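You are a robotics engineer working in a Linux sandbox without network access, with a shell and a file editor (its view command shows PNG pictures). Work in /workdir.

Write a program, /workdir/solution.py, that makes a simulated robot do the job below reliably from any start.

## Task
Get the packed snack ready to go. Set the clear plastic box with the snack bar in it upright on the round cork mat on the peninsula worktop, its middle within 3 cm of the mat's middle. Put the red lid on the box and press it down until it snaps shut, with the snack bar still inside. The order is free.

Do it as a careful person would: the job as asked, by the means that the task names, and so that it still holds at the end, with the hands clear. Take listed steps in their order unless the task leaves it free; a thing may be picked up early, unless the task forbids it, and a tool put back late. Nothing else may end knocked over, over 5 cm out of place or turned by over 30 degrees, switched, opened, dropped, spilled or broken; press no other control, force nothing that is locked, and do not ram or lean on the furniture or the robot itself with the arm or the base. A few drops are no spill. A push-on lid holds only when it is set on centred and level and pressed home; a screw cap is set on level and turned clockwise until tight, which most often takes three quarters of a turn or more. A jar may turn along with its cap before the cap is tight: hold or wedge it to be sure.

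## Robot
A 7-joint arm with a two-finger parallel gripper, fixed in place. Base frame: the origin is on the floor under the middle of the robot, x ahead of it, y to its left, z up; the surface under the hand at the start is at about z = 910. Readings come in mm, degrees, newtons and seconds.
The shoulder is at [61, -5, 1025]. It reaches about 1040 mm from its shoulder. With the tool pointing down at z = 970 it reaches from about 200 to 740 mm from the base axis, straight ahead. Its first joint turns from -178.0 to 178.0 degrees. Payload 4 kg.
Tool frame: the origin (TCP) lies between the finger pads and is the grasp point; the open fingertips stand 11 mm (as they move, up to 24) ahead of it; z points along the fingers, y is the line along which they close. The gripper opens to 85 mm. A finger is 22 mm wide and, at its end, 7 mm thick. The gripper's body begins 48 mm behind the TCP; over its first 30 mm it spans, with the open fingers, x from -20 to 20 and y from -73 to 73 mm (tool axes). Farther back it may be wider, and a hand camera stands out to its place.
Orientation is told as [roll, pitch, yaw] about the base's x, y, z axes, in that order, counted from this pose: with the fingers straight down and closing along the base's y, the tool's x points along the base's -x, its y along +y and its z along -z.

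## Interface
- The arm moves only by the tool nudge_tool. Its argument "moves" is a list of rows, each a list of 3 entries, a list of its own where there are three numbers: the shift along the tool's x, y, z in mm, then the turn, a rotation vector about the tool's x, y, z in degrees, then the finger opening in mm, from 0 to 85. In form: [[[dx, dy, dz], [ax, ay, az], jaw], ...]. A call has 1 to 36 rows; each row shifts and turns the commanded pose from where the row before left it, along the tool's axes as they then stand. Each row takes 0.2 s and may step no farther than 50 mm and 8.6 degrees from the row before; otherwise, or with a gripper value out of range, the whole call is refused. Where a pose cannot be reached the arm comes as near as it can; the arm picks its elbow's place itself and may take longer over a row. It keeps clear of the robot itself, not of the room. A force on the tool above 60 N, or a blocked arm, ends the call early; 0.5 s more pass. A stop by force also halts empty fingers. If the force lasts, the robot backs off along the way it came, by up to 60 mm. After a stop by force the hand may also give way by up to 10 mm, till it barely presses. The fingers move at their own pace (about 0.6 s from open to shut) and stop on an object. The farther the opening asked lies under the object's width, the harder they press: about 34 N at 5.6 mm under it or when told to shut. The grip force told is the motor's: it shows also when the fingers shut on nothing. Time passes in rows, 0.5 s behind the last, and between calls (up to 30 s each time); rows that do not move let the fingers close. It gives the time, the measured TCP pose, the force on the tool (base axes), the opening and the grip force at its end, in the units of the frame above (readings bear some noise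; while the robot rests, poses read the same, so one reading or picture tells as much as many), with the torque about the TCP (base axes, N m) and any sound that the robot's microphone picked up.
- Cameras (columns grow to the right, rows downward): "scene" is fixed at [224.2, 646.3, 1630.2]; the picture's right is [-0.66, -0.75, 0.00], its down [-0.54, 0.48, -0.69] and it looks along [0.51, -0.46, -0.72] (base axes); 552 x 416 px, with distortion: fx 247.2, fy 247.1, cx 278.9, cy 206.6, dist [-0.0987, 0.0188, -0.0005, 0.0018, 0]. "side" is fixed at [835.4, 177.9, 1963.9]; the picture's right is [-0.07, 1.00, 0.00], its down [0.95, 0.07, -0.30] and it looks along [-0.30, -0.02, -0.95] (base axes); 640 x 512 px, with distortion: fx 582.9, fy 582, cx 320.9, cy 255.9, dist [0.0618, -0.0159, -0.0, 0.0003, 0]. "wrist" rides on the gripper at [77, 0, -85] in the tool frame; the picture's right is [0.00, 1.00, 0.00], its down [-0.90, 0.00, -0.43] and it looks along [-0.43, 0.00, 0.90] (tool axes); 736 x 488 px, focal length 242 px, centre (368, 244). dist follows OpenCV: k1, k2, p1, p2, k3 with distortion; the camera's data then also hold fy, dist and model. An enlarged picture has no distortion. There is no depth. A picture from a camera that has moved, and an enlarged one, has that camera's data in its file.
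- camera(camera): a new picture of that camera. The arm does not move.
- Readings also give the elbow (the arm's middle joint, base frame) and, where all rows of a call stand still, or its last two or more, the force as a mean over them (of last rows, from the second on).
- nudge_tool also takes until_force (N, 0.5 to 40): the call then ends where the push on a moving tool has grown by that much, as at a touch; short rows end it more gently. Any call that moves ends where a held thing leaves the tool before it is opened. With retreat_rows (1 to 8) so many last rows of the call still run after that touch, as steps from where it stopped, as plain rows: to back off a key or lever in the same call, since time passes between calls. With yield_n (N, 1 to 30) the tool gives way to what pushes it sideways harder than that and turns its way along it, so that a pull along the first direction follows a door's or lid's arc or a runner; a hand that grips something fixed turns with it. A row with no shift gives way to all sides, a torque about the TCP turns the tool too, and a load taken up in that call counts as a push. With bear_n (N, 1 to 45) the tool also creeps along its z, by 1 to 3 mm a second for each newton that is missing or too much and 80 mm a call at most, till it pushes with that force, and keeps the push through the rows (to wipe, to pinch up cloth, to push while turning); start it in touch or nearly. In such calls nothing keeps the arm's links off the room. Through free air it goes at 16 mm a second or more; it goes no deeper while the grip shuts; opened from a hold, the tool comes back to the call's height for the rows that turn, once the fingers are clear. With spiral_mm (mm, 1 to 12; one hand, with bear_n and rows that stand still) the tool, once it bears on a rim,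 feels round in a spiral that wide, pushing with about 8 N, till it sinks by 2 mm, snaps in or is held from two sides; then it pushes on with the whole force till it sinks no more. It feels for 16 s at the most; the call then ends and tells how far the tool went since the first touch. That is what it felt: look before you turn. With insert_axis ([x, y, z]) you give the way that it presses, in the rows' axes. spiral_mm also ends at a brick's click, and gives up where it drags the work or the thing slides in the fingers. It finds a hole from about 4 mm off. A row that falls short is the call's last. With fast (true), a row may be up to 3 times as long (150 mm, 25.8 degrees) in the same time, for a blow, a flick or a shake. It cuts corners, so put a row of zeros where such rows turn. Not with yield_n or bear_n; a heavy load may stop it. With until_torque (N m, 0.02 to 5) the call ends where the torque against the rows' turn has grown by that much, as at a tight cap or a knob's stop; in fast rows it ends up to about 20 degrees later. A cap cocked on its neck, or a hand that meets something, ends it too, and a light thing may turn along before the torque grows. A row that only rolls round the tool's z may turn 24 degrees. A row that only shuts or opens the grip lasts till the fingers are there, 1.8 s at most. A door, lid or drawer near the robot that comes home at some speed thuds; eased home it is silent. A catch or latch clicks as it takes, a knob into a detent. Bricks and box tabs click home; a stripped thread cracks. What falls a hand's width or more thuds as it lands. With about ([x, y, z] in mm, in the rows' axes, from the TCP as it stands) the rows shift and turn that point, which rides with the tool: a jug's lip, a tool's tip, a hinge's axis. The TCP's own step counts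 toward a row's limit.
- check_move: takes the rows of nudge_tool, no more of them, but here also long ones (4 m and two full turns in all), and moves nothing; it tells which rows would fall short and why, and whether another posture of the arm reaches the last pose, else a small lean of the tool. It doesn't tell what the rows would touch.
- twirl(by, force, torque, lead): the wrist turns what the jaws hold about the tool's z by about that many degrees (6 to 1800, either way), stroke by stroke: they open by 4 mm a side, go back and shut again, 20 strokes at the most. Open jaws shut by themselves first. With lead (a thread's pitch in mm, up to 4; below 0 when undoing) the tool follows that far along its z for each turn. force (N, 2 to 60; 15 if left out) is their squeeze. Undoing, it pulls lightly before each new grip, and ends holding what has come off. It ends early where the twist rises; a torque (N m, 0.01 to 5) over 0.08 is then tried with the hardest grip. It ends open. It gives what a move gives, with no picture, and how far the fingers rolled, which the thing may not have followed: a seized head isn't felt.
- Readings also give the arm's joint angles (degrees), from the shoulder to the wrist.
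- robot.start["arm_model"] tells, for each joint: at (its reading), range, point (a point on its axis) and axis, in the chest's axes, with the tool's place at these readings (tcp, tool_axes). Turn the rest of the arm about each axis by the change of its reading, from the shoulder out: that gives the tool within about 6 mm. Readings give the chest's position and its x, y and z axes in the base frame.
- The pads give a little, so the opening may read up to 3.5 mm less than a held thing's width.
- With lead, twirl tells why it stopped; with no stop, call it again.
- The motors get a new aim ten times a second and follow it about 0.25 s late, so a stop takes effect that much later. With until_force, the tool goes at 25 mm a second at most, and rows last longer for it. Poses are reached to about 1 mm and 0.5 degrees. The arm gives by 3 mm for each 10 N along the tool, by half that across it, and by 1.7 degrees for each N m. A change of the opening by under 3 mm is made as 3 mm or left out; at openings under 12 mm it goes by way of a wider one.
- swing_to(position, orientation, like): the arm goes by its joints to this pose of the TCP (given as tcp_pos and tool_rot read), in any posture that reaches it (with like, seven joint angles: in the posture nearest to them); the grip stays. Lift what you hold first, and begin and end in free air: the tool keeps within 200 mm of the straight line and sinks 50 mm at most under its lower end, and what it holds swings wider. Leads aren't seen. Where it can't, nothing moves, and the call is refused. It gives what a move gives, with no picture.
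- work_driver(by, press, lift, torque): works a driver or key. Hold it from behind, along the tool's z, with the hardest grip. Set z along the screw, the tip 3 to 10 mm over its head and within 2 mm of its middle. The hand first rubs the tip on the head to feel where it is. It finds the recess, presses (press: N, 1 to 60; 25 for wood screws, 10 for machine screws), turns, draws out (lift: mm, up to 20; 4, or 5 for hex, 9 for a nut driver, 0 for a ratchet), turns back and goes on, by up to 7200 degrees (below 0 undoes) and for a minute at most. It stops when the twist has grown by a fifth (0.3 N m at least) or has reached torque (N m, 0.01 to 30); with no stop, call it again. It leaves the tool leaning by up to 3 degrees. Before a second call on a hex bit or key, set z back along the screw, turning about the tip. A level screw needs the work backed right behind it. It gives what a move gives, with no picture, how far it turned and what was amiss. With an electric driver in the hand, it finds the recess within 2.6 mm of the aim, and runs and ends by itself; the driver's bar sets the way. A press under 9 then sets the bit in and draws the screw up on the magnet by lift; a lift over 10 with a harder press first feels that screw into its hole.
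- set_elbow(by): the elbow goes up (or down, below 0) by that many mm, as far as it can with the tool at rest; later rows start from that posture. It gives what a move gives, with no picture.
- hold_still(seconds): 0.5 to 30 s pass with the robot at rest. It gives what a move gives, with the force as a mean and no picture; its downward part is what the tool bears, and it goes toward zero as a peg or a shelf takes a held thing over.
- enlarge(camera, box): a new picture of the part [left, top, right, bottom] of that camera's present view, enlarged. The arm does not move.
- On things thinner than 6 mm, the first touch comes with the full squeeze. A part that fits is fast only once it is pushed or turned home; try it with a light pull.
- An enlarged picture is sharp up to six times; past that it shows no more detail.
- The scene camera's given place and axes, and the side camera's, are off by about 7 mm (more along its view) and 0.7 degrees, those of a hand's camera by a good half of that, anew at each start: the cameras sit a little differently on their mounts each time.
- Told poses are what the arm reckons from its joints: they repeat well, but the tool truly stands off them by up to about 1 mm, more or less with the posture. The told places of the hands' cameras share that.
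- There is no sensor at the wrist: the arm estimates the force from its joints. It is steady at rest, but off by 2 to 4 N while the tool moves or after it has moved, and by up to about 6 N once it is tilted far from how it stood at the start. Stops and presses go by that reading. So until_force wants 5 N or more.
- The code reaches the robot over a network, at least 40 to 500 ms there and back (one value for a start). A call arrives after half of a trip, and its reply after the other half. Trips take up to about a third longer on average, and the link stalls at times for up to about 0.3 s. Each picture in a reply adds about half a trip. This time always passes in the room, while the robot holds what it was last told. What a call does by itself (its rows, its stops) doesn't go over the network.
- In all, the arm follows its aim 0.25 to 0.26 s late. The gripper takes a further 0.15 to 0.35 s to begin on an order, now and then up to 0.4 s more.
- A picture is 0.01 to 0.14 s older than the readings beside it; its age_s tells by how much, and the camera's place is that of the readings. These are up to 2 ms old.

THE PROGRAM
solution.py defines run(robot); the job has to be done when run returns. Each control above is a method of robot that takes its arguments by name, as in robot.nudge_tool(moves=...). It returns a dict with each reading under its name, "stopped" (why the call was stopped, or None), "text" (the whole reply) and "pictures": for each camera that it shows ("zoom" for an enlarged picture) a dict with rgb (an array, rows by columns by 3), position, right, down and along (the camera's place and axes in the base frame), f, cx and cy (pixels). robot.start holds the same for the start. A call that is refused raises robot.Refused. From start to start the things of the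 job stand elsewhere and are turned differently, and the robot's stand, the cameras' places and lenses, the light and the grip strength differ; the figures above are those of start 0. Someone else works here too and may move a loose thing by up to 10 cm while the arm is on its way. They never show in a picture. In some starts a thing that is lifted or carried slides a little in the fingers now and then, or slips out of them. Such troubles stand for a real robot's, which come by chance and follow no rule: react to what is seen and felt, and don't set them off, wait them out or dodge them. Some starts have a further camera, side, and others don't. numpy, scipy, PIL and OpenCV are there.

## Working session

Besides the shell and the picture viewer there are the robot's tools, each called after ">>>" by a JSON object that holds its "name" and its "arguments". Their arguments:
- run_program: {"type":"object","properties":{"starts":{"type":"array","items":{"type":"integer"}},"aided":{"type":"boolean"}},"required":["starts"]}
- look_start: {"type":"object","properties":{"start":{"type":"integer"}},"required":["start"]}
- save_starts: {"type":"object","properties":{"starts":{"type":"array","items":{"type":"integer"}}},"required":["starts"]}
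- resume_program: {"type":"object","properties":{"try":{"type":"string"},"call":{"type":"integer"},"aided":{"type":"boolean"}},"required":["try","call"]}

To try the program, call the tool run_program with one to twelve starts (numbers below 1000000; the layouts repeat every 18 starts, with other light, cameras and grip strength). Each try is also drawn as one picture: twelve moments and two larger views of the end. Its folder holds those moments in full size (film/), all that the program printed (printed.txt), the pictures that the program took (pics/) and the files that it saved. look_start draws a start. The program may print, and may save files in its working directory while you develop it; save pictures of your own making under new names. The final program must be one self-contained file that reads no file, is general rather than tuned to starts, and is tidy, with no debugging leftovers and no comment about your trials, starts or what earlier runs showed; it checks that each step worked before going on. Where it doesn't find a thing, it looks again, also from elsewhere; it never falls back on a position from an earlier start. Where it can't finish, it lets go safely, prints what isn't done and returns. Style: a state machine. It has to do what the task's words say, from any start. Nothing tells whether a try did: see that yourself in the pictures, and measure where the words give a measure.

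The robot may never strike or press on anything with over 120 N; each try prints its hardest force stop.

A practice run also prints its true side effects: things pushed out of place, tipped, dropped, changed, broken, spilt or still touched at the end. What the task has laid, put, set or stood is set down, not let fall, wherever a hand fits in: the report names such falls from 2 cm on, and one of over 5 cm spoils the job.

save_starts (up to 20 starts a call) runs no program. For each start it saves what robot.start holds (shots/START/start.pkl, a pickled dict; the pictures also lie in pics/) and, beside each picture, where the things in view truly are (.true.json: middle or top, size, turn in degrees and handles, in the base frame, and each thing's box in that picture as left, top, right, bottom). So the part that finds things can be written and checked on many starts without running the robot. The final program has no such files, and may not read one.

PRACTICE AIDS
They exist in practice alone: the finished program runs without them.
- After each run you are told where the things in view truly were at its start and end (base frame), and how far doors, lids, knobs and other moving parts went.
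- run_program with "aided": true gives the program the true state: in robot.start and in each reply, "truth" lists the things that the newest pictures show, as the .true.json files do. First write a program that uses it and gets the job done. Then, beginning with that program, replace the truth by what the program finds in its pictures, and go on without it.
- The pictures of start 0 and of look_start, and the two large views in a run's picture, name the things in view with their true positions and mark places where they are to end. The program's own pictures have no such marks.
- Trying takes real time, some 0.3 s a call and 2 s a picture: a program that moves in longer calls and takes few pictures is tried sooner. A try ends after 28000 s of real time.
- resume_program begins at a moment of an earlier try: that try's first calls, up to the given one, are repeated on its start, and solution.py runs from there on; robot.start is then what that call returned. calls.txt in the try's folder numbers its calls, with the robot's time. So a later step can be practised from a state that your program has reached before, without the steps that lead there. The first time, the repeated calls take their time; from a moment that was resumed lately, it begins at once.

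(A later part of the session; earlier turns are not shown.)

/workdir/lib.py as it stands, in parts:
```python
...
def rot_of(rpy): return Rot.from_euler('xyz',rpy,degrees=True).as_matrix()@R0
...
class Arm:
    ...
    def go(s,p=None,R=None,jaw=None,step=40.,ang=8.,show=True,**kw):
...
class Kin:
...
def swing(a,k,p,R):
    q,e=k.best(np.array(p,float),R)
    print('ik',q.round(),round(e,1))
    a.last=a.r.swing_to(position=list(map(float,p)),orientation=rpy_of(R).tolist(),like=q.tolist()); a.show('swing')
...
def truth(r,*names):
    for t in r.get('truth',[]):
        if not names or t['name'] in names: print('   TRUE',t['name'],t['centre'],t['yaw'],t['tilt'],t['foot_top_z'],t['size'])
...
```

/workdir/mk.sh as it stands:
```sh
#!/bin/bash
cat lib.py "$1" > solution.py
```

View /workdir/pics/a.png

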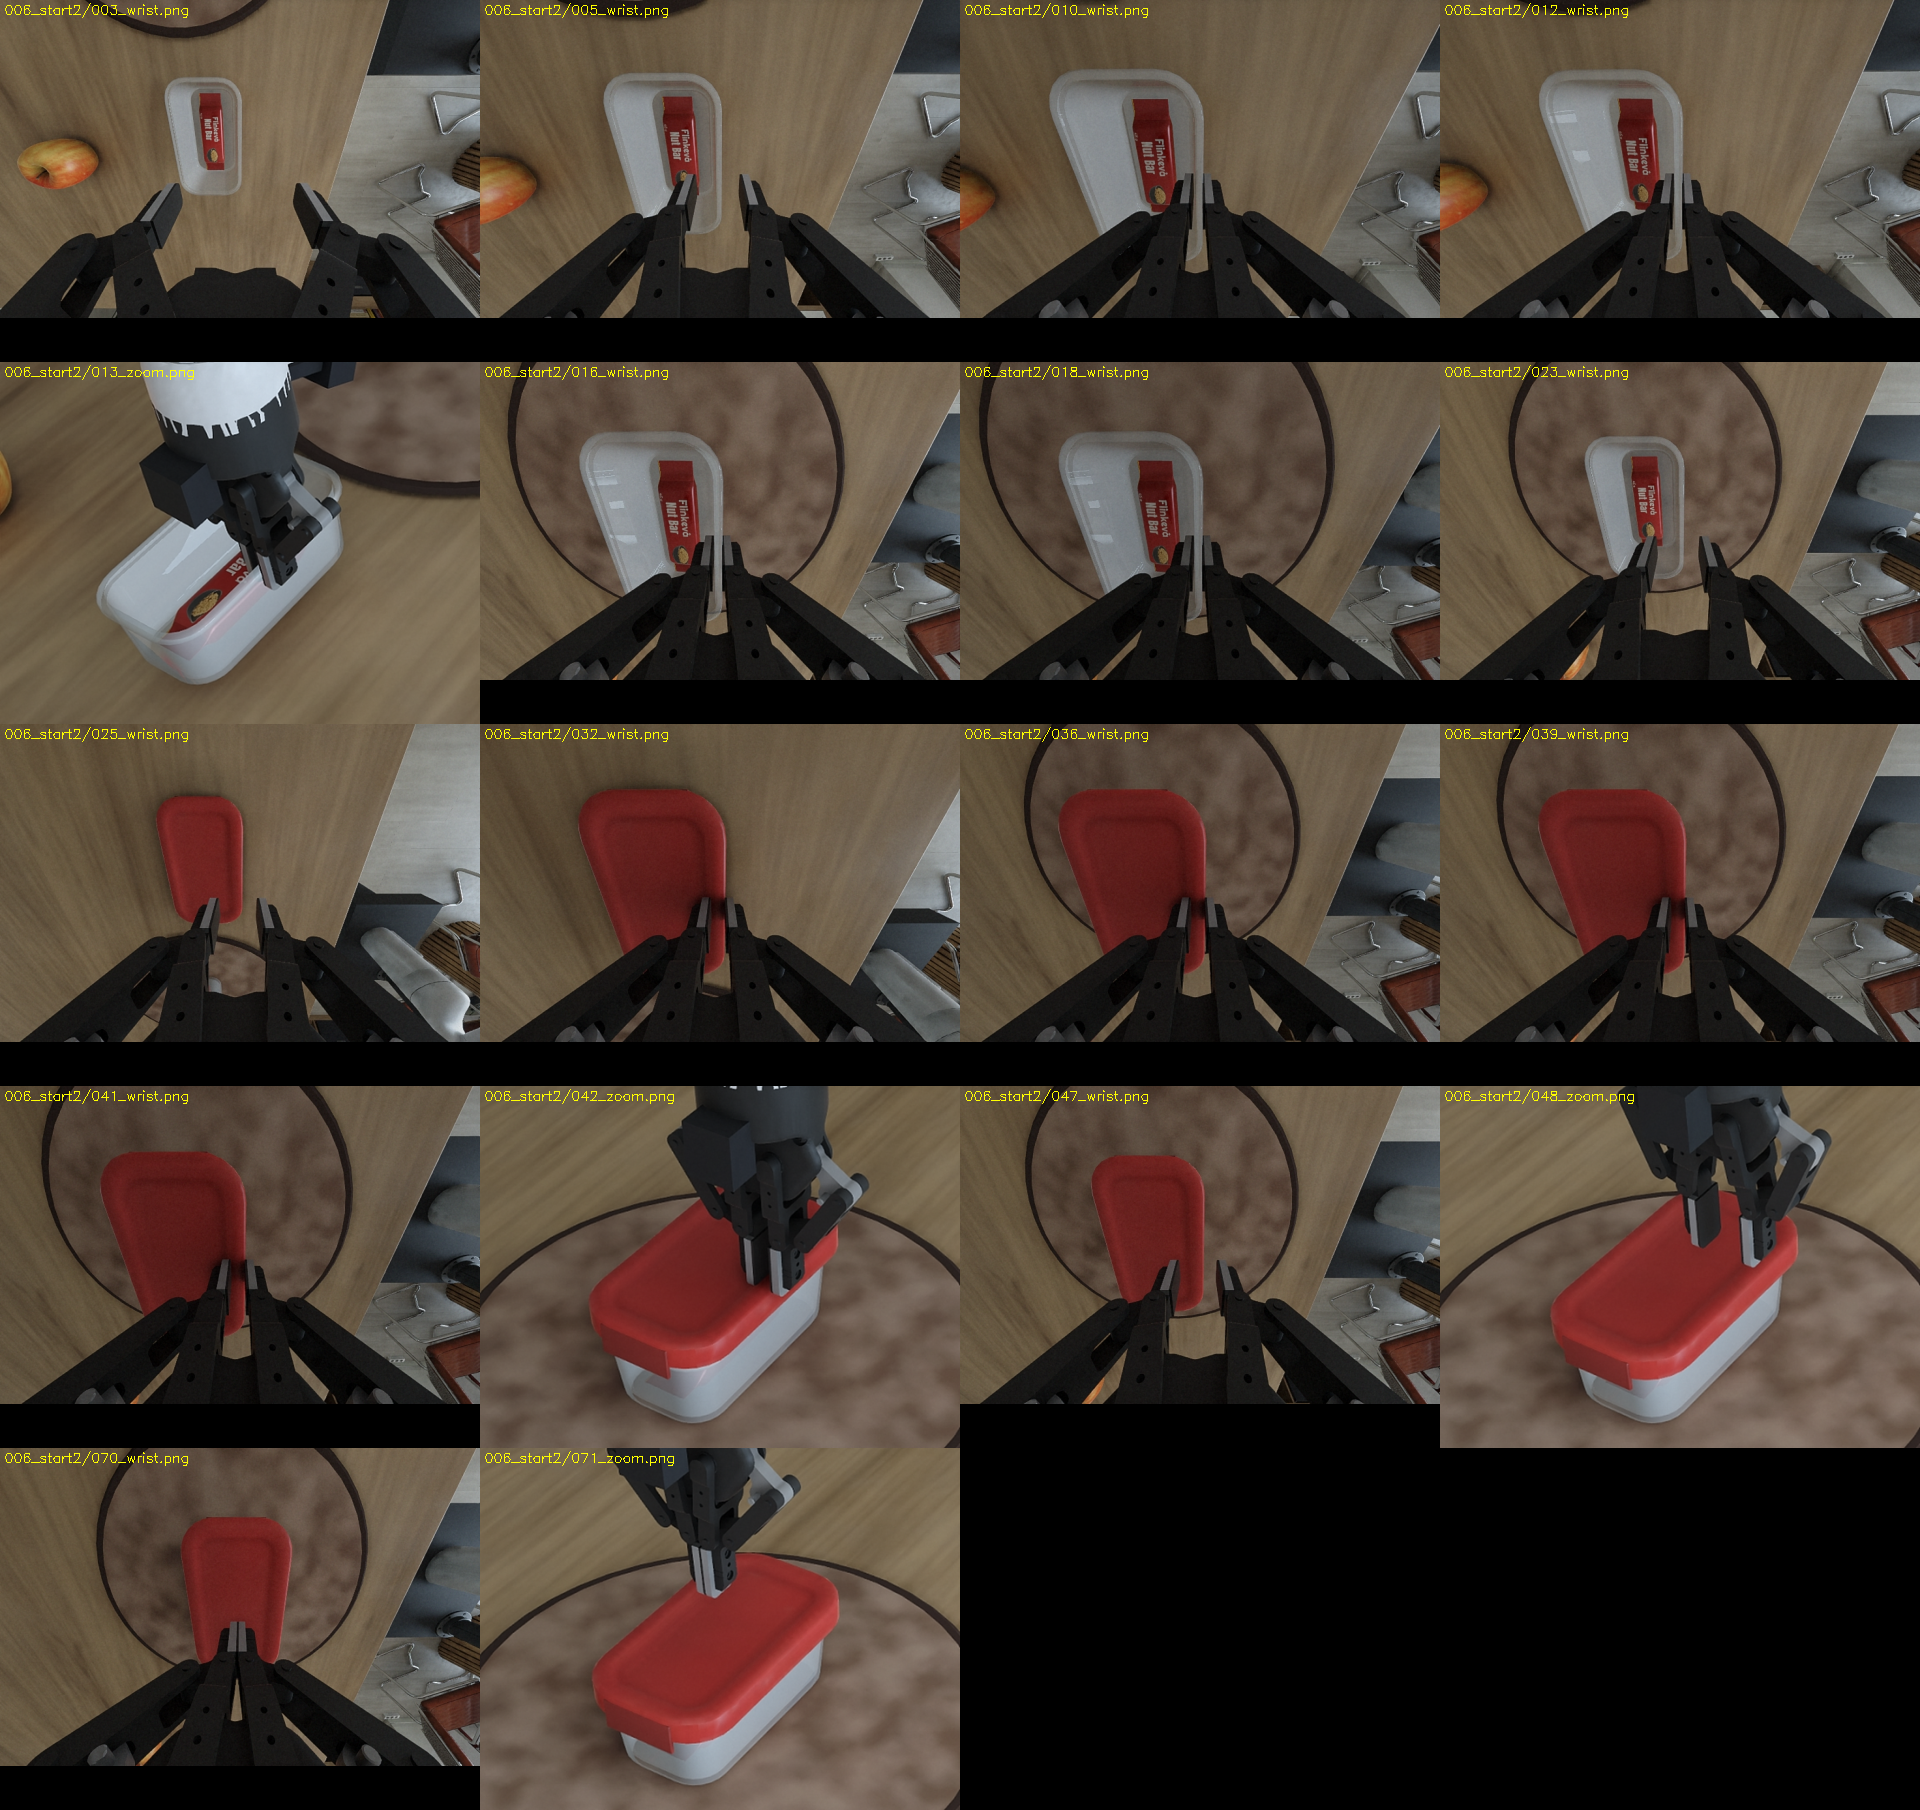

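```bash
cd /workdir; cat > e5.py <<'E'
def get(r,n): return [t for t in r['truth'] if t['name']==n][0]
def run(robot):
    np.set_printoptions(suppress=True,precision=1)
    a=Arm(robot); k=Kin(robot.start)
    sc=robot.start['pictures']['scene']
    R=rot_of([0,0,90])
    L=np.array([560.,-147,0])
    swing(a,k,L+[-43,0,1040],R)
    a.go(jaw=30)
    for th,ph in [(0,0),(10,0),(20,0),(30,0),(0,10),(0,20),(0,-20),(12,12)]:
        r=robot.camera(camera='wrist'); t=get(r,'lid'); L=np.array(t['centre']);L[2]=0
        Y=Rot.from_euler('z',t['yaw']-90,degrees=True).as_matrix()
        Rl=Y@Rot.from_euler('y',-th,degrees=True).as_matrix()@Rot.from_euler('x',ph,degrees=True).as_matrix()@R
        inn=-Rl[:,1]
        tip=L+Y@[-37,0,933.4+11*abs(np.sin(np.radians(ph)))]
        p=tip-6*inn-24.4*Rl[:,2]
        print('=====',th,ph,inn,Rl[:,2])
        a.go(p+[0,0,15],Rl,show=False); a.go(p+[0,0,2],Rl,show=False);a.go(p,Rl,show=False)
        a.go(jaw=0,show=False);a.go()
        r=robot.camera(camera='wrist'); truth(r,'lid')
        a.go(p+[0,0,18],Rl,step=3)
        r=robot.camera(camera='wrist'); truth(r,'lid')
        a.go(p+[0,-100,18],Rl,step=30,show=False);a.go(p+[0,0,18],Rl,step=30)
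        r=robot.camera(camera='wrist'); truth(r,'lid')
        a.go(p,Rl,step=2,until_force=5)
        a.go(jaw=30,show=False);a.go(show=False)
        a.go(p+[0,0,40],Rl,show=False)
E
./mk.sh e5.py
```

```text
(no output)
```

>>> {"name": "run_program", "arguments": {"starts": [0], "aided": true}}

```text
start 0: the program ran to its end; ended at 135 s after 131 calls; force stops 0; side effects: none; picture: runs/007_start0/film.png
truly, at the start (base frame, mm): food box middle [560.0, 473.0, 940.0], turned 90.0 degrees; round place mat middle [594.0, 120.0, 913.0], turned 141.0 degrees; lid middle [560.0, -147.0, 928.0], turned 90.0 degrees
truly, at the end (base frame, mm): food box middle [560.0, 473.0, 940.0], turned 90.0 degrees; round place mat middle [594.0, 120.0, 913.0], turned 141.0 degrees; lid middle [585.0, -426.0, 928.0], turned 81.0 degrees
  0.3 -0.9]
go [ 535.2 -388.5  959.7] | 93.9 [535.2, -388.5, 959.7] [0.0, -20.0, 77.9] F [-1.0, -1.9, -1.1] T [0.37, 0.12, 0.09] w 0.0 23.9  {'mean force': [-0.99, -1.9, -1.05]}
   TRUE lid [574.0, -388.0, 933.0] 78.0 13 [914.0, 952.0] [170.0, 98.0, 17.0]
go [ 535.2 -388.2  978.1] | 96.0 [534.9, -388.7, 978.0] [-0.1, -19.9, 77.9] F [-0.4, -0.5, -2.3] T [0.28, 0.04, -0.11] w 0.0 27.4  {}
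   TRUE lid [574.0, -389.0, 928.0] 76.0 0 [920.0, 937.0] [170.0, 98.0, 17.0]
go [ 535.2 -388.2  978.1] | 98.4 [535.1, -387.6, 977.5] [-0.1, -19.9, 78.0] F [1.7, -1.2, -2.4] T [0.42, 0.19, 0.17] w 0.0 27.6  {}
   TRUE lid [574.0, -389.0, 928.0] 76.0 0 [920.0, 937.0] [170.0, 98.0, 17.0]
go [ 535.2 -388.2  960.1] | 100.8 [534.7, -388.8, 959.2] [0.0, -20.0, 77.9] F [0.6, -0.8, -0.7] T [0.24, 0.24, 0.3] w 0.0 27.4  {}
===== 0 -20 [ 1.  -0.2  0. ] [-0.1 -0.3 -0.9]
go [ 540.3 -371.7  959.7] | 109.0 [540.3, -371.7, 959.7] [-0.5, 20.2, 76.6] F [-2.9, 1.4, 1.4] T [-0.19, -0.53, 0.3] w 12.1 33.4  {'mean force': [-2.86, 1.39, 1.4]}
   TRUE lid [580.0, -390.0, 928.0] 77.0 0 [920.0, 937.0] [170.0, 98.0, 17.0]
go [ 540.  -372.2  978.1] | 111.1 [539.8, -372.8, 977.9] [0.1, 19.9, 76.8] F [-3.5, 2.3, -1.7] T [-0.36, -0.46, 0.04] w 12.1 33.6  {}
   TRUE lid [579.0, -391.0, 946.0] 77.0 1 [937.0, 955.0] [170.0, 98.0, 17.0]
go [ 540.  -372.2  978.1] | 114.0 [539.4, -372.4, 978.3] [0.0, 20.2, 76.8] F [-4.0, 1.0, 0.0] T [0.01, -0.66, 0.19] w 12.1 34.1  {}
   TRUE lid [579.0, -390.0, 943.0] 77.0 5 [927.0, 959.0] [170.0, 98.0, 17.0]
go [ 540.  -372.2  960.1] | 116.6 [540.9, -371.8, 961.4] [0.1, 20.1, 77.3] F [-3.2, 1.4, 2.2] T [-0.13, -0.59, 0.29] w 12.1 34.1  {}
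===== 12 12 [ 1.  -0.2  0.2] [ 0.2  0.2 -1. ]
go [ 542.3 -386.7  957.3] | 124.5 [542.3, -386.7, 957.3] [-12.4, -11.6, 82.5] F [-0.7, 0.5, -2.4] T [0.04, -0.07, -0.02] w 12.4 34.1  {'mean force': [-0.75, 0.54, -2.41]}
   TRUE lid [590.0, -389.0, 929.0] 81.0 1 [920.0, 938.0] [170.0, 98.0, 17.0]
go [ 542.  -386.7  975.8] | 126.6 [542.3, -387.1, 976.4] [-12.4, -11.6, 82.5] F [-1.2, 1.3, -2.8] T [-0.06, -0.11, -0.19] w 12.4 34.1  {}
   TRUE lid [590.0, -389.0, 948.0] 81.0 1 [939.0, 957.0] [170.0, 98.0, 17.0]
go [ 542.  -386.7  975.8] | 129.4 [541.7, -386.1, 975.1] [-12.1, -11.7, 82.3] F [1.0, 0.2, -1.9] T [0.1, 0.24, 0.15] w 0.0 27.3  {}
   TRUE lid [578.0, -425.0, 928.0] 81.0 0 [920.0, 937.0] [170.0, 98.0, 17.0]
go [ 542.  -386.7  957.8] | 131.8 [542.1, -387.0, 958.5] [-12.2, -11.8, 82.9] F [-1.3, 0.3, -0.9] T [0.09, 0.02, 0.19] w 0.0 26.8  {}
```

```bash
cd /workdir; D=$(ls -d runs/*|tail -1); cat $D/printed.txt | sed 's/T \[[^]]*\]//; s/{.*//; s/^go [^|]*//; s/\[170.0, 98.0, 17.0\]//'
```

```text
ik [-18.  24.  -0.  77.  -0.  79. -72.] 0.0
swing | 5.4 [517.3, -147.0, 1039.9] [0.1, 0.0, 90.1] F [-1.4, 1.7, 0.3]  w 85.1 0.0  
| 6.7 [517.2, -146.9, 1040.3] [0.1, 0.0, 90.0] F [-1.4, 1.8, 0.2]  w 29.5 0.0  
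===== 0 0 [ 1. -0. -0.] [ 0.  0. -1.]
| 11.3 [517.2, -147.2, 957.6] [-0.3, -0.1, 90.0] F [-2.4, 1.1, -1.9]  w 12.1 34.0  
   TRUE lid [560.0, -147.0, 928.0] 90.0 0 [920.0, 937.0] 
| 13.4 [517.3, -147.4, 976.8] [-0.3, -0.1, 90.0] F [-2.1, 1.6, -2.5]  w 12.1 33.7  
   TRUE lid [560.0, -147.0, 947.0] 90.0 0 [939.0, 956.0] 
| 16.1 [517.3, -146.4, 976.2] [-0.2, 0.2, 90.0] F [-1.7, -0.4, -1.8]  w 0.0 27.0  
   TRUE lid [559.0, -222.0, 928.0] 90.0 0 [920.0, 937.0] 
| 18.8 [516.9, -147.6, 957.4] [0.3, -0.3, 90.0] F [0.2, 0.1, -0.2]  w 0.0 26.8  
===== 10 0 [ 1.  -0.1  0.2] [ 0.2 -0.  -1. ]
| 26.1 [524.7, -221.3, 956.3] [-10.0, 0.1, 83.1] F [-2.5, -0.5, -0.6]  w 12.4 33.9  
   TRUE lid [571.0, -227.0, 929.0] 83.0 0 [920.0, 937.0] 
| 28.1 [524.2, -221.3, 975.0] [-10.0, 0.1, 83.1] F [-1.1, 0.1, -2.0]  w 12.4 33.9  
   TRUE lid [570.0, -227.0, 947.0] 83.0 0 [938.0, 956.0] 
| 30.9 [524.3, -221.3, 974.2] [-9.8, 0.1, 83.0] F [-2.2, 1.0, -1.8]  w 0.0 27.4  
   TRUE lid [573.0, -290.0, 928.0] 84.0 0 [920.0, 937.0] 
| 33.4 [524.4, -220.5, 956.7] [-9.7, -0.1, 83.1] F [-0.4, 0.9, 1.3]  w 0.0 27.5  
===== 20 0 [ 0.9 -0.2  0.3] [ 0.3 -0.1 -0.9]
| 40.6 [535.3, -283.9, 954.0] [-20.0, 0.3, 77.9] F [-2.3, -0.6, -2.5]  w 12.8 34.2  
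   TRUE lid [585.0, -294.0, 929.0] 78.0 2 [919.0, 940.0] 
| 42.6 [534.4, -284.4, 973.3] [-20.2, -0.1, 77.9] F [-2.2, 0.3, -2.7]  w 12.8 34.0  
   TRUE lid [584.0, -295.0, 949.0] 78.0 3 [938.0, 960.0] 
| 45.4 [534.9, -284.5, 972.3] [-19.9, 0.3, 78.1] F [-2.3, -1.0, -1.8]  w 12.8 33.4  
   TRUE lid [584.0, -295.0, 948.0] 78.0 2 [937.0, 958.0] 
| 48.1 [534.8, -284.6, 954.4] [-20.1, -0.2, 78.1] F [-1.1, -0.1, -0.4]  w 12.8 33.5  
===== 30 0 [ 0.8 -0.2  0.5] [ 0.5 -0.1 -0.9]
| 55.3 [532.9, -283.9, 951.1] [-29.7, 0.2, 78.3] F [-0.2, 1.0, -1.3]  w 12.8 34.1  
   TRUE lid [585.0, -295.0, 937.0] 78.0 14 [917.0, 957.0] 
| 57.4 [531.6, -283.3, 969.8] [-30.1, 0.1, 78.0] F [-2.2, 0.3, -3.2]  w 12.8 33.8  
   TRUE lid [584.0, -294.0, 956.0] 78.0 14 [936.0, 977.0] 
| 60.2 [531.4, -283.1, 970.7] [-30.1, 0.2, 77.9] F [-1.2, -0.5, -3.2]  w 12.4 33.4  
   TRUE lid [584.0, -294.0, 959.0] 78.0 18 [936.0, 982.0] 
| 62.8 [532.9, -282.6, 950.4] [-30.1, 0.1, 78.0] F [-1.8, -0.4, -2.0]  w 12.4 33.7  
===== 0 10 [ 1.  -0.2 -0. ] [ 0.   0.2 -1. ]
| 71.0 [546.3, -290.2, 959.7] [0.4, -9.9, 78.0] F [-0.9, 1.9, -1.5]  w 12.1 33.9  
   TRUE lid [589.0, -295.0, 928.0] 78.0 0 [920.0, 937.0] 
| 72.8 [545.1, -289.8, 977.3] [-0.2, -10.1, 77.6] F [-0.4, -1.0, -3.5]  w 12.1 33.7  
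   TRUE lid [588.0, -295.0, 947.0] 78.0 1 [937.0, 956.0] 
| 74.7 [544.5, -389.2, 977.2] [-0.1, -9.9, 78.2] F [-0.8, 0.4, -2.3]  w 0.0 24.2 stopped in row 1: the held thing left the tool; the commande 
   TRUE lid [579.0, -389.0, 928.0] 78.0 0 [920.0, 937.0] 
| 86.2 [544.6, -290.5, 958.1] [-0.1, -9.9, 78.3] F [-0.5, -0.3, -1.9]  w 0.0 24.5  
===== 0 20 [ 1.  -0.2 -0. ] [ 0.1  0.3 -0.9]
| 93.9 [535.2, -388.5, 959.7] [0.0, -20.0, 77.9] F [-1.0, -1.9, -1.1]  w 0.0 23.9  
   TRUE lid [574.0, -388.0, 933.0] 78.0 13 [914.0, 952.0] 
| 96.0 [534.9, -388.7, 978.0] [-0.1, -19.9, 77.9] F [-0.4, -0.5, -2.3]  w 0.0 27.4  
   TRUE lid [574.0, -389.0, 928.0] 76.0 0 [920.0, 937.0] 
| 98.4 [535.1, -387.6, 977.5] [-0.1, -19.9, 78.0] F [1.7, -1.2, -2.4]  w 0.0 27.6  
   TRUE lid [574.0, -389.0, 928.0] 76.0 0 [920.0, 937.0] 
| 100.8 [534.7, -388.8, 959.2] [0.0, -20.0, 77.9] F [0.6, -0.8, -0.7]  w 0.0 27.4  
===== 0 -20 [ 1.  -0.2  0. ] [-0.1 -0.3 -0.9]
| 109.0 [540.3, -371.7, 959.7] [-0.5, 20.2, 76.6] F [-2.9, 1.4, 1.4]  w 12.1 33.4  
   TRUE lid [580.0, -390.0, 928.0] 77.0 0 [920.0, 937.0] 
| 111.1 [539.8, -372.8, 977.9] [0.1, 19.9, 76.8] F [-3.5, 2.3, -1.7]  w 12.1 33.6  
   TRUE lid [579.0, -391.0, 946.0] 77.0 1 [937.0, 955.0] 
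| 114.0 [539.4, -372.4, 978.3] [0.0, 20.2, 76.8] F [-4.0, 1.0, 0.0]  w 12.1 34.1  
   TRUE lid [579.0, -390.0, 943.0] 77.0 5 [927.0, 959.0] 
| 116.6 [540.9, -371.8, 961.4] [0.1, 20.1, 77.3] F [-3.2, 1.4, 2.2]  w 12.1 34.1  
===== 12 12 [ 1.  -0.2  0.2] [ 0.2  0.2 -1. ]
| 124.5 [542.3, -386.7, 957.3] [-12.4, -11.6, 82.5] F [-0.7, 0.5, -2.4]  w 12.4 34.1  
   TRUE lid [590.0, -389.0, 929.0] 81.0 1 [920.0, 938.0] 
| 126.6 [542.3, -387.1, 976.4] [-12.4, -11.6, 82.5] F [-1.2, 1.3, -2.8]  w 12.4 34.1  
   TRUE lid [590.0, -389.0, 948.0] 81.0 1 [939.0, 957.0] 
| 129.4 [541.7, -386.1, 975.1] [-12.1, -11.7, 82.3] F [1.0, 0.2, -1.9]  w 0.0 27.3  
   TRUE lid [578.0, -425.0, 928.0] 81.0 0 [920.0, 937.0] 
| 131.8 [542.1, -387.0, 958.5] [-12.2, -11.8, 82.9] F [-1.3, 0.3, -0.9]  w 0.0 26.8  
```

```bash
cd /workdir; cat > e6.py <<'E'
def get(r,n): return [t for t in r['truth'] if t['name']==n][0]
def run(robot):
    np.set_printoptions(suppress=True,precision=1)
    a=Arm(robot); k=Kin(robot.start)
    R=rot_of([0,0,90])
    b=get(robot.start,'food box')['centre']
    L=np.array([b[0],b[1]-620,0])
    swing(a,k,L+[-43,0,1040],R)
    a.go(jaw=30)
    for th,ph in [(0,0),(8,0),(14,0),(20,0),(0,0),(14,0)]:
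        r=robot.camera(camera='wrist'); t=get(r,'lid'); L=np.array(t['centre']);L[2]=0
        Y=Rot.from_euler('z',t['yaw']-90,degrees=True).as_matrix()
        Rl=Y@Rot.from_euler('y',-th,degrees=True).as_matrix()@Rot.from_euler('x',ph,degrees=True).as_matrix()@R
        inn=-Rl[:,1]
        tip=L+Y@[-37,0,933.4+11*abs(np.sin(np.radians(ph)))]
        p=tip-6*inn-24.4*Rl[:,2]
        a.go(p+[0,0,15],Rl,show=False); a.go(p+[0,0,2],Rl,show=False);a.go(p,Rl,show=False)
        a.go(jaw=0,show=False);a.go(show=False)
        s=f'== {th} {ph} dz {a.p[2]-p[2]:.1f} w {a.last["width"]} F {a.last["gripper_force"]}:'
        a.go(p+[0,0,10],Rl,step=2,show=False)
        for v in [5,10,15,20,30,45]:
            for d in [[0,-1,0],[-1,0,0]]:
                d=Rl.T@d
                n=int(np.ceil(45/v))
                rows=[[(d*v).tolist(),[0,0,0],0]]*n+[[(-d*v).tolist(),[0,0,0],0]]*n
                a.last=robot.nudge_tool(moves=rows); s+=f' {v}:{a.last["width"]}'
                if a.last['width']<5: break
            if a.last['width']<5: break
        print(s)
        r=robot.camera(camera='wrist'); truth(r,'lid')
        if a.last['width']>5: a.go(p,Rl,step=2,until_force=5,show=False)
        else: a.go(a.p+[0,0,30],Rl,show=False)
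        a.go(jaw=30,show=False);a.go(show=False)
        a.go(p+[0,0,50],Rl,show=False)
E
./mk.sh e6.py
```

```text
(no output)
```

>>> {"name": "run_program", "arguments": {"starts": [0,2,3], "aided": true}}

```text
start 0: the program ran to its end; ended at 145 s after 108 calls; force stops 0; side effects: none; picture: runs/008_start0/film.png
truly, at the start (base frame, mm): food box middle [560.0, 473.0, 940.0], turned 90.0 degrees; round place mat middle [594.0, 120.0, 913.0], turned 141.0 degrees; lid middle [560.0, -147.0, 928.0], turned 90.0 degrees
truly, at the end (base frame, mm): food box middle [560.0, 473.0, 940.0], turned 90.0 degrees; round place mat middle [594.0, 120.0, 913.0], turned 141.0 degrees; lid middle [541.0, -295.0, 928.0], turned 92.0 degrees
ik [-18.  24.  -0.  77.  -0.  79. -72.] 0.0
swing | 5.3 [517.3, -146.6, 1040.2] [0.2, 0.2, 89.8] F [-0.7, 1.6, -0.2] T [-0.24, -0.06, 0.13] w 85.1 0.0  {}
go [ 517.3 -146.6 1040.2] | 6.9 [517.0, -147.1, 1040.2] [-0.1, -0.1, 89.8] F [0.3, 0.5, -1.4] T [-0.03, 0.09, 0.1] w 29.5 0.0  {'mean force': [0.23, 0.8, -1.07]}
== 0 0 dz -0.4 w 12.1 F 34.0: 5:12.1 5:12.1 10:12.1 10:12.1 15:12.1 15:12.1 20:12.1 20:12.1 30:12.1 30:12.1 45:12.1 45:12.1
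   TRUE lid [558.0, -147.0, 934.0] 90.0 3 [923.0, 945.0] [170.0, 98.0, 17.0]
== 8 0 dz -0.5 w 12.4 F 33.9: 5:0.0
   TRUE lid [559.0, -192.0, 928.0] 90.0 0 [920.0, 937.0] [170.0, 98.0, 17.0]
== 14 0 dz 0.5 w 12.4 F 33.1: 5:0.0
   TRUE lid [559.0, -212.0, 928.0] 91.0 0 [920.0, 937.0] [170.0, 98.0, 17.0]
== 20 0 dz -0.1 w 13.1 F 34.0: 5:13.1 5:12.4 10:12.4 10:12.4 15:12.4 15:12.4 20:12.4 20:12.4 30:12.4 30:12.4 45:12.4 45:12.4
   TRUE lid [558.0, -213.0, 946.0] 91.0 12 [927.0, 965.0] [170.0, 98.0, 17.0]
== 0 0 dz 0.1 w 12.1 F 33.8: 5:0.0
   TRUE lid [545.0, -242.0, 928.0] 92.0 0 [920.0, 937.0] [170.0, 98.0, 17.0]
== 14 0 dz -0.5 w 12.4 F 33.9: 5:12.4 5:12.4 10:12.4 10:12.4 15:12.4 15:12.4 20:0.0
   TRUE lid [541.0, -295.0, 928.0] 92.0 0 [920.0, 937.0] [170.0, 98.0, 17.0]

start 2: the program ran to its end; ended at 228 s after 146 calls; force stops 0; side effects: none; picture: runs/008_start2/film.png
truly, at the start (base frame, mm): food box middle [544.0, 310.0, 940.0], turned 90.0 degrees; round place mat middle [577.0, 0.0, 913.0], turned 168.0 degrees; snack bar middle [544.0, 310.0, 924.0], turned 90.0 degrees
truly, at the end (base frame, mm): food box middle [544.0, 310.0, 940.0], turned 90.0 degrees; round place mat middle [577.0, 0.0, 913.0], turned 168.0 degrees; lid middle [543.0, -308.0, 928.0], turned 90.0 degrees
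ik [-35.  33.  -0.  63.  -0.  84. -55.] 0.0
swing | 10.7 [501.3, -309.7, 1039.9] [0.1, 0.1, 90.2] F [0.2, 0.8, 0.8] T [-0.21, 0.16, 0.14] w 85.1 0.1  {}
go [ 501.3 -309.7 1039.9] | 11.9 [501.3, -309.9, 1039.8] [0.1, 0.1, 90.2] F [0.2, 0.8, 0.8] T [-0.23, 0.18, 0.14] w 29.6 0.1  {'mean force': [0.17, 0.82, 0.79]}
== 0 0 dz -0.8 w 11.8 F 35.6: 5:11.8 5:11.8 10:11.8 10:11.8 15:11.8 15:11.8 20:11.8 20:11.8 30:11.8 30:11.8 45:11.8 45:11.8
   TRUE lid [544.0, -308.0, 939.0] 90.0 0 [930.0, 948.0] [170.0, 98.0, 17.0]
== 8 0 dz -0.6 w 11.8 F 36.0: 5:11.8 5:11.8 10:11.8 10:11.8 15:11.8 15:11.8 20:11.8 20:11.8 30:11.8 30:11.8 45:11.8 45:11.8
   TRUE lid [543.0, -308.0, 940.0] 90.0 1 [930.0, 950.0] [170.0, 98.0, 17.0]
== 14 0 dz 0.2 w 12.6 F 35.7: 5:12.6 5:12.6 10:12.6 10:12.6 15:12.6 15:12.6 20:12.6 20:12.6 30:12.6 30:12.6 45:12.6 45:12.6
   TRUE lid [542.0, -309.0, 939.0] 90.0 2 [928.0, 949.0] [170.0, 98.0, 17.0]
== 20 0 dz 1.1 w 12.6 F 35.6: 5:12.6 5:12.6 10:11.8 10:11.8 15:11.8 15:12.6 20:12.6 20:12.6 30:12.6 30:12.6 45:12.6 45:12.6
   TRUE lid [542.0, -309.0, 938.0] 90.0 2 [927.0, 949.0] [170.0, 98.0, 17.0]
== 0 0 dz -0.2 w 11.8 F 36.1: 5:11.8 5:11.8 10:11.8 10:11.8 15:11.8 15:11.8 20:11.8 20:11.8 30:11.8 30:11.8 45:11.8 45:11.8
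   TRUE lid [542.0, -308.0, 938.0] 90.0 0 [929.0, 947.0] [170.0, 98.0, 17.0]
== 14 0 dz 0.2 w 12.6 F 35.4: 5:12.6 5:12.6 10:12.6 10:12.6 15:12.6 15:12.6 20:12.6 20:12.6 30:12.6 30:12.6 45:12.6 45:12.6
   TRUE lid [542.0, -307.0, 938.0] 90.0 0 [929.0, 947.0] [170.0, 98.0, 17.0]

start 3: the program ran to its end; ended at 233 s after 146 calls; force stops 0; side effects: none; picture: runs/008_start3/film.png
truly, at the start (base frame, mm): food box middle [560.0, 465.0, 940.0], turned 90.0 degrees; round place mat middle [618.0, 133.0, 913.0], turned -174.0 degrees; lid middle [560.0, -155.0, 928.0], turned 90.0 degrees
truly, at the end (base frame, mm): food box middle [560.0, 465.0, 940.0], turned 90.0 degrees; round place mat middle [618.0, 133.0, 913.0], turned -174.0 degrees; lid middle [560.0, -153.0, 928.0], turned 90.0 degrees
ik [-19.  24.  -0.  76.   0.  79. -71.] 0.0
swing | 5.6 [516.7, -155.3, 1040.2] [0.0, 0.0, 89.8] F [-3.3, -1.8, 1.5] T [0.19, -0.41, 0.17] w 85.2 0.0  {}
go [ 516.7 -155.3 1040.2] | 7.0 [516.6, -155.3, 1040.2] [0.0, 0.0, 90.1] F [-2.9, -1.3, 1.0] T [0.19, -0.49, 0.13] w 30.0 0.1  {'mean force': [-2.97, -1.44, 1.05]}
== 0 0 dz -0.1 w 12.0 F 33.0: 5:12.0 5:12.0 10:12.0 10:12.0 15:12.0 15:12.0 20:12.0 20:12.0 30:12.0 30:12.0 45:12.0 45:12.0
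   TRUE lid [559.0, -155.0, 939.0] 90.0 0 [930.0, 947.0] [170.0, 98.0, 17.0]
== 8 0 dz 0.1 w 12.3 F 32.4: 5:12.0 5:12.0 10:12.0 10:12.0 15:12.0 15:12.0 20:12.0 20:12.0 30:12.0 30:12.0 45:12.0 45:12.0
   TRUE lid [560.0, -156.0, 938.0] 90.0 0 [929.0, 947.0] [170.0, 98.0, 17.0]
== 14 0 dz -0.3 w 12.3 F 32.8: 5:12.3 5:12.3 10:12.3 10:12.3 15:12.3 15:12.3 20:12.3 20:12.3 30:12.3 30:12.3 45:12.3 45:12.3
   TRUE lid [560.0, -154.0, 939.0] 90.0 1 [929.0, 949.0] [170.0, 98.0, 17.0]
== 20 0 dz 0.6 w 12.7 F 33.0: 5:12.7 5:12.7 10:12.7 10:12.7 15:12.7 15:12.7 20:12.7 20:12.7 30:12.7 30:12.7 45:12.7 45:12.7
   TRUE lid [559.0, -155.0, 936.0] 90.0 1 [927.0, 945.0] [170.0, 98.0, 17.0]
== 0 0 dz -0.3 w 12.0 F 33.5: 5:12.0 5:12.0 10:12.0 10:12.0 15:12.0 15:12.0 20:12.0 20:12.0 30:12.0 30:12.0 45:12.0 45:12.0
   TRUE lid [560.0, -154.0, 938.0] 90.0 1 [928.0, 948.0] [170.0, 98.0, 17.0]
== 14 0 dz 0.7 w 12.3 F 32.8: 5:12.3 5:12.3 10:12.3 10:12.3 15:12.3 15:12.3 20:12.3 20:12.3 30:12.3 30:12.3 45:12.3 45:12.3
   TRUE lid [560.0, -153.0, 937.0] 90.0 0 [928.0, 946.0] [170.0, 98.0, 17.0]
```

```bash
cd /workdir; cat > e7.py <<'E'
def get(r,n): return [t for t in r['truth'] if t['name']==n][0]
def run(robot):
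    np.set_printoptions(suppress=True,precision=1)
    a=Arm(robot); k=Kin(robot.start)
    R=rot_of([0,0,90])
    B=np.array(get(robot.start,'food box')['centre']);B[2]=0
    Rl=Rot.from_euler('y',-12,degrees=True).as_matrix()@R
    swing(a,k,B+[-43,0,1020],Rl)
    a.go(jaw=36,show=False)
    for th in [7,7,7,7]:
        r=robot.camera(camera='wrist'); t=get(r,'food box'); L=np.array(t['centre']);L[2]=0
        Y=Rot.from_euler('z',t['yaw']-90,degrees=True).as_matrix()
        Rl=Y@Rot.from_euler('y',-th,degrees=True).as_matrix()@R
        p=L+Y@[-42,0,968]
        a.go(p+[0,0,40],Rl,show=False); a.go(p,Rl,show=False,step=15)
        a.go(jaw=0,show=False);a.go(show=False)
        a.go(p+[0,0,20],Rl,step=4,show=False)
        print('==',th,a.last['width'])
        for i in range(6):
            a.go(p+[-100*((i+1)%2),0,20],Rl,step=12,show=False)
            try:
                t=get(a.last,'food box')
                print('  ',a.last['time_s'],a.last['width'],np.array(t['centre'])-a.p,t['yaw'],t['tilt'],(a.last['stopped'] or '')[:50],a.last.get('heard',''))
            except Exception as e: print(e)
            if a.last['stopped']: break
        if not a.last['stopped']: a.go(p,Rl,step=2,until_force=5,show=False)
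        a.go(jaw=36,show=False);a.go(show=False)
        a.go(a.p*[1,1,0]+[0,0,1020],Rl,show=False)
E
./mk.sh e7.py
```

```text
(no output)
```

>>> {"name": "run_program", "arguments": {"starts": [0,7], "aided": true}}

```text
start 0: the program ran to its end; ended at 110 s after 66 calls; force stops 0; side effects: none; picture: runs/009_start0/film.png
truly, at the start (base frame, mm): food box middle [560.0, 473.0, 940.0], turned 90.0 degrees; round place mat middle [594.0, 120.0, 913.0], turned 141.0 degrees; lid middle [560.0, -147.0, 928.0], turned 90.0 degrees
truly, at the end (base frame, mm): food box middle [550.0, 474.0, 940.0], turned 89.0 degrees; round place mat middle [594.0, 120.0, 913.0], turned 141.0 degrees; snack bar middle [558.0, 474.0, 924.0], turned 90.0 degrees; apple middle [800.0, 513.0, 943.0], turned 90.0 degrees
ik [  50.   46.    0.   44.    9.   83. -141.] 0.0
swing | 3.3 [517.3, 472.4, 1020.6] [-12.1, -0.2, 90.1] F [-1.7, -0.2, -1.3] T [0.07, -0.31, 0.1] w 85.1 0.0  {}
== 7 7.2
   13.5 7.2 [ 42.1   0.3 -26.6] 90.0 0  
   15.9 6.8 [ 41.    0.9 -19.9] 90.0 1  
   18.2 6.8 [ 40.7   1.  -20.3] 90.0 1  
   20.7 6.8 [ 41.2   1.4 -20.8] 90.0 1  
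   23.1 6.8 [ 40.9   1.  -20.2] 90.0 1  
   25.4 6.8 [ 40.6   0.8 -20.1] 90.0 1  
== 7 7.2
   38.6 7.2 [ 41.5  -0.8 -27.3] 90.0 0  
   40.9 7.2 [ 41.3  -0.5 -27.1] 90.0 1  
   43.3 7.2 [ 42.1  -0.5 -27.2] 90.0 0  
   45.6 7.2 [ 41.8  -0.3 -27.6] 90.0 0  
   48.0 7.2 [ 41.9   0.  -27. ] 90.0 0  
   50.3 7.2 [ 41.7  -0.5 -28. ] 90.0 0  
== 7 7.2
   63.9 7.9 [ 37.2   0.5 -35.7] 90.0 9  
   66.4 7.9 [ 37.3   0.7 -34.7] 90.0 9  
   68.8 7.9 [ 36.7  -0.1 -35.6] 90.0 9  
   71.9 7.9 [ 36.6  -0.4 -35.6] 90.0 9  
   75.0 7.9 [ 37.4  -0.2 -35. ] 90.0 9  
   78.0 7.9 [ 37.1   0.9 -35.6] 90.0 9  
== 7 7.2
   92.6 7.2 [ 42.6  -0.1 -28. ] 90.0 1  
   94.9 6.8 [ 41.1  -0.5 -24.4] 90.0 0  
   97.3 6.8 [ 41.5  -0.1 -24.1] 90.0 1  
   99.6 6.8 [ 40.9  -0.2 -23.8] 90.0 1  
   102.0 6.8 [ 40.8  -0.1 -20.1] 90.0 1  
   104.3 6.8 [ 40.8   0.1 -16.8] 89.0 3

start 7: the program ran to its end; ended at 118 s after 66 calls; force stops 0; side effects: none; picture: runs/009_start7/film.png
truly, at the start (base frame, mm): food box middle [460.0, 369.0, 940.0], turned 90.0 degrees; round place mat middle [610.0, 30.0, 913.0], turned -168.0 degrees; lid middle [460.0, -251.0, 928.0], turned 90.0 degrees
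truly, at the end (base frame, mm): food box middle [459.0, 368.0, 940.0], turned 89.0 degrees; round place mat middle [610.0, 30.0, 913.0], turned -168.0 degrees; snack bar middle [459.0, 368.0, 924.0], turned 89.0 degrees; apple middle [700.0, 409.0, 943.0], turned 90.0 degrees
ik [  51.   24.    0.   82.   10.   67. -145.] 0.0
swing | 2.8 [416.9, 369.4, 1020.1] [-12.2, -0.1, 90.1] F [1.9, -0.4, -0.4] T [0.06, -0.03, 0.06] w 85.3 0.0  {}
== 7 7.2
   14.0 7.2 [ 42.4   0.1 -26.2] 90.0 1  
   16.6 7.2 [ 42.1  -0.1 -26.3] 90.0 0  
   19.1 7.2 [ 42.2  -0.3 -26.9] 90.0 1  
   21.6 7.2 [ 42.1  -0.4 -26.5] 90.0 0  
   24.1 7.2 [ 41.9   0.2 -26.6] 90.0 1  
   26.8 7.2 [ 42.5   0.  -26.4] 90.0 1  
== 7 7.2
   42.5 7.2 [ 41.8  -0.8 -27.3] 90.0 1  
   45.1 7.2 [ 42.   -0.8 -28. ] 90.0 1  
   47.7 7.2 [ 41.8   0.1 -27.7] 90.0 0  
   50.2 7.2 [ 42.2  -0.9 -28. ] 90.0 1  
   52.8 7.2 [ 42.3  -0.5 -28. ] 90.0 1  
   55.4 7.2 [ 41.9  -0.6 -27.3] 90.0 1  
== 7 7.2
   71.1 7.2 [ 42.1  -1.2 -27.7] 89.0 0  
   73.6 7.2 [ 41.9  -1.7 -27.3] 89.0 1  
   76.2 7.2 [ 42.   -1.7 -27.6] 89.0 1  
   78.7 7.2 [ 42.   -2.  -27.7] 89.0 0  
   81.2 7.2 [ 42.7  -1.8 -27.1] 89.0 0  
   83.8 7.2 [ 42.   -2.4 -27. ] 89.0 1  
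== 7 7.2
   99.5 7.2 [ 42.3  -0.5 -27.6] 89.0 1  
   102.0 7.2 [ 42.8  -0.1 -27.5] 89.0 1  
   104.5 7.2 [ 42.1  -0.7 -27.7] 89.0 1  
   107.1 7.2 [ 41.7   0.1 -28.2] 89.0 1  
   109.6 7.2 [ 42.7  -0.3 -27.9] 89.0 1  
   112.1 7.2 [ 41.9  -0.2 -27.8] 89.0 0
```

```bash
cd /workdir; python3 -c "
import cv2,numpy as np
ims=[cv2.imread(f'shots/{i}/pics/000_wrist.png') for i in range(18)]
cv2.imwrite('pics/a.png',np.vstack([np.hstack([cv2.resize(x,(490,325),interpolation=cv2.INTER_AREA) for x in ims[j*4:j*4+4]]) for j in range(3)]))
c=[cv2.resize(np.clip(ims[i][270:488,140:600]*1.8,0,255).astype('uint8'),None,fx=2,fy=2,interpolation=cv2.INTER_CUBIC) for i in (0,1,2,8)]
cv2.imwrite('pics/b.png',np.vstack([np.hstack(c[:2]),np.hstack(c[2:])]))
import pickle
from lib import *
np.set_printoptions(suppress=True,precision=2,linewidth=150)
for i in range(18):
    s=pickle.load(open(f'shots/{i}/start.pkl','rb')); w=s['pictures']['wrist']; R=rot_of(s['tool_rot'])
    print(i,R.T@(w['position']-s['tcp_pos']),(R.T@w['along']).round(3)*100,(R.T@w['right'])*100,w['f'],w['cx'],w['cy'],s['width'])
"
```

```text
0 [ 77.8   0.7 -84.7] [-43.    0.   90.3] [ -0.04 100.    -0.08] 241.6 368.0 244.0 85.1
1 [ 76.75   1.53 -85.17] [-43.1  -0.2  90.2] [ -0.09 100.     0.16] 241.6 368.0 244.0 85.2
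2 [ 77.9  -0.7 -84.8] [-43.1   0.2  90.2] [  0.02 100.    -0.17] 241.6 368.0 244.0 85.1
3 [ 77.3   1.  -84.9] [-42.9  -0.2  90.3] [ -0.09 100.     0.15] 241.6 368.0 244.0 85.2
4 [ 76.75  -0.95 -84.83] [-43.1   0.1  90.2] [  0.   100.    -0.06] 241.6 368.0 244.0 85.2
5 [ 77.84  -0.76 -85.07] [-43.1   0.1  90.2] [  0.04 100.    -0.09] 241.6 368.0 244.0 85.2
6 [ 77.8    1.25 -84.9 ] [-43.    0.2  90.3] [ -0.06 100.    -0.3 ] 241.6 368.0 244.0 85.3
7 [ 77.7   0.6 -84.6] [-43.1   0.   90.2] [ -0.01 100.    -0.01] 241.6 368.0 244.0 85.3
8 [ 77.1    1.55 -84.9 ] [-43.   -0.1  90.3] [ -0.03 100.     0.08] 241.6 368.0 244.0 85.1
9 [ 77.75  -0.74 -84.76] [-43.    0.   90.3] [  0.12 100.     0.04] 241.6 368.0 244.0 85.0
10 [ 75.9  -0.5 -84.8] [-43.1   0.1  90.2] [  0.05 100.    -0.05] 241.6 368.0 244.0 85.2
11 [ 76.5   -0.87 -84.8 ] [-43.   -0.1  90.3] [ -0.09 100.     0.05] 241.6 368.0 244.0 85.2
12 [ 78.4    0.16 -84.9 ] [-43.   -0.1  90.3] [  0.04 100.     0.13] 241.6 368.0 244.0 85.2
13 [ 75.8   0.6 -85. ] [-43.    0.   90.3] [  0.01 100.     0.  ] 241.6 368.0 244.0 85.2
14 [ 77.05   1.13 -85.07] [-43.   -0.   90.3] [  0.14 100.     0.1 ] 241.6 368.0 244.0 85.1
15 [ 76.2   0.8 -85. ] [-43.   -0.1  90.3] [  0.03 100.     0.15] 241.6 368.0 244.0 85.0
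16 [ 76.1   0.4 -84.8] [-43.    0.1  90.3] [ -0.02 100.    -0.14] 241.6 368.0 244.0 85.2
17 [ 76.    -0.67 -84.8 ] [-43.   -0.1  90.3] [ -0.24 100.     0.03] 241.6 368.0 244.0 85.3
```

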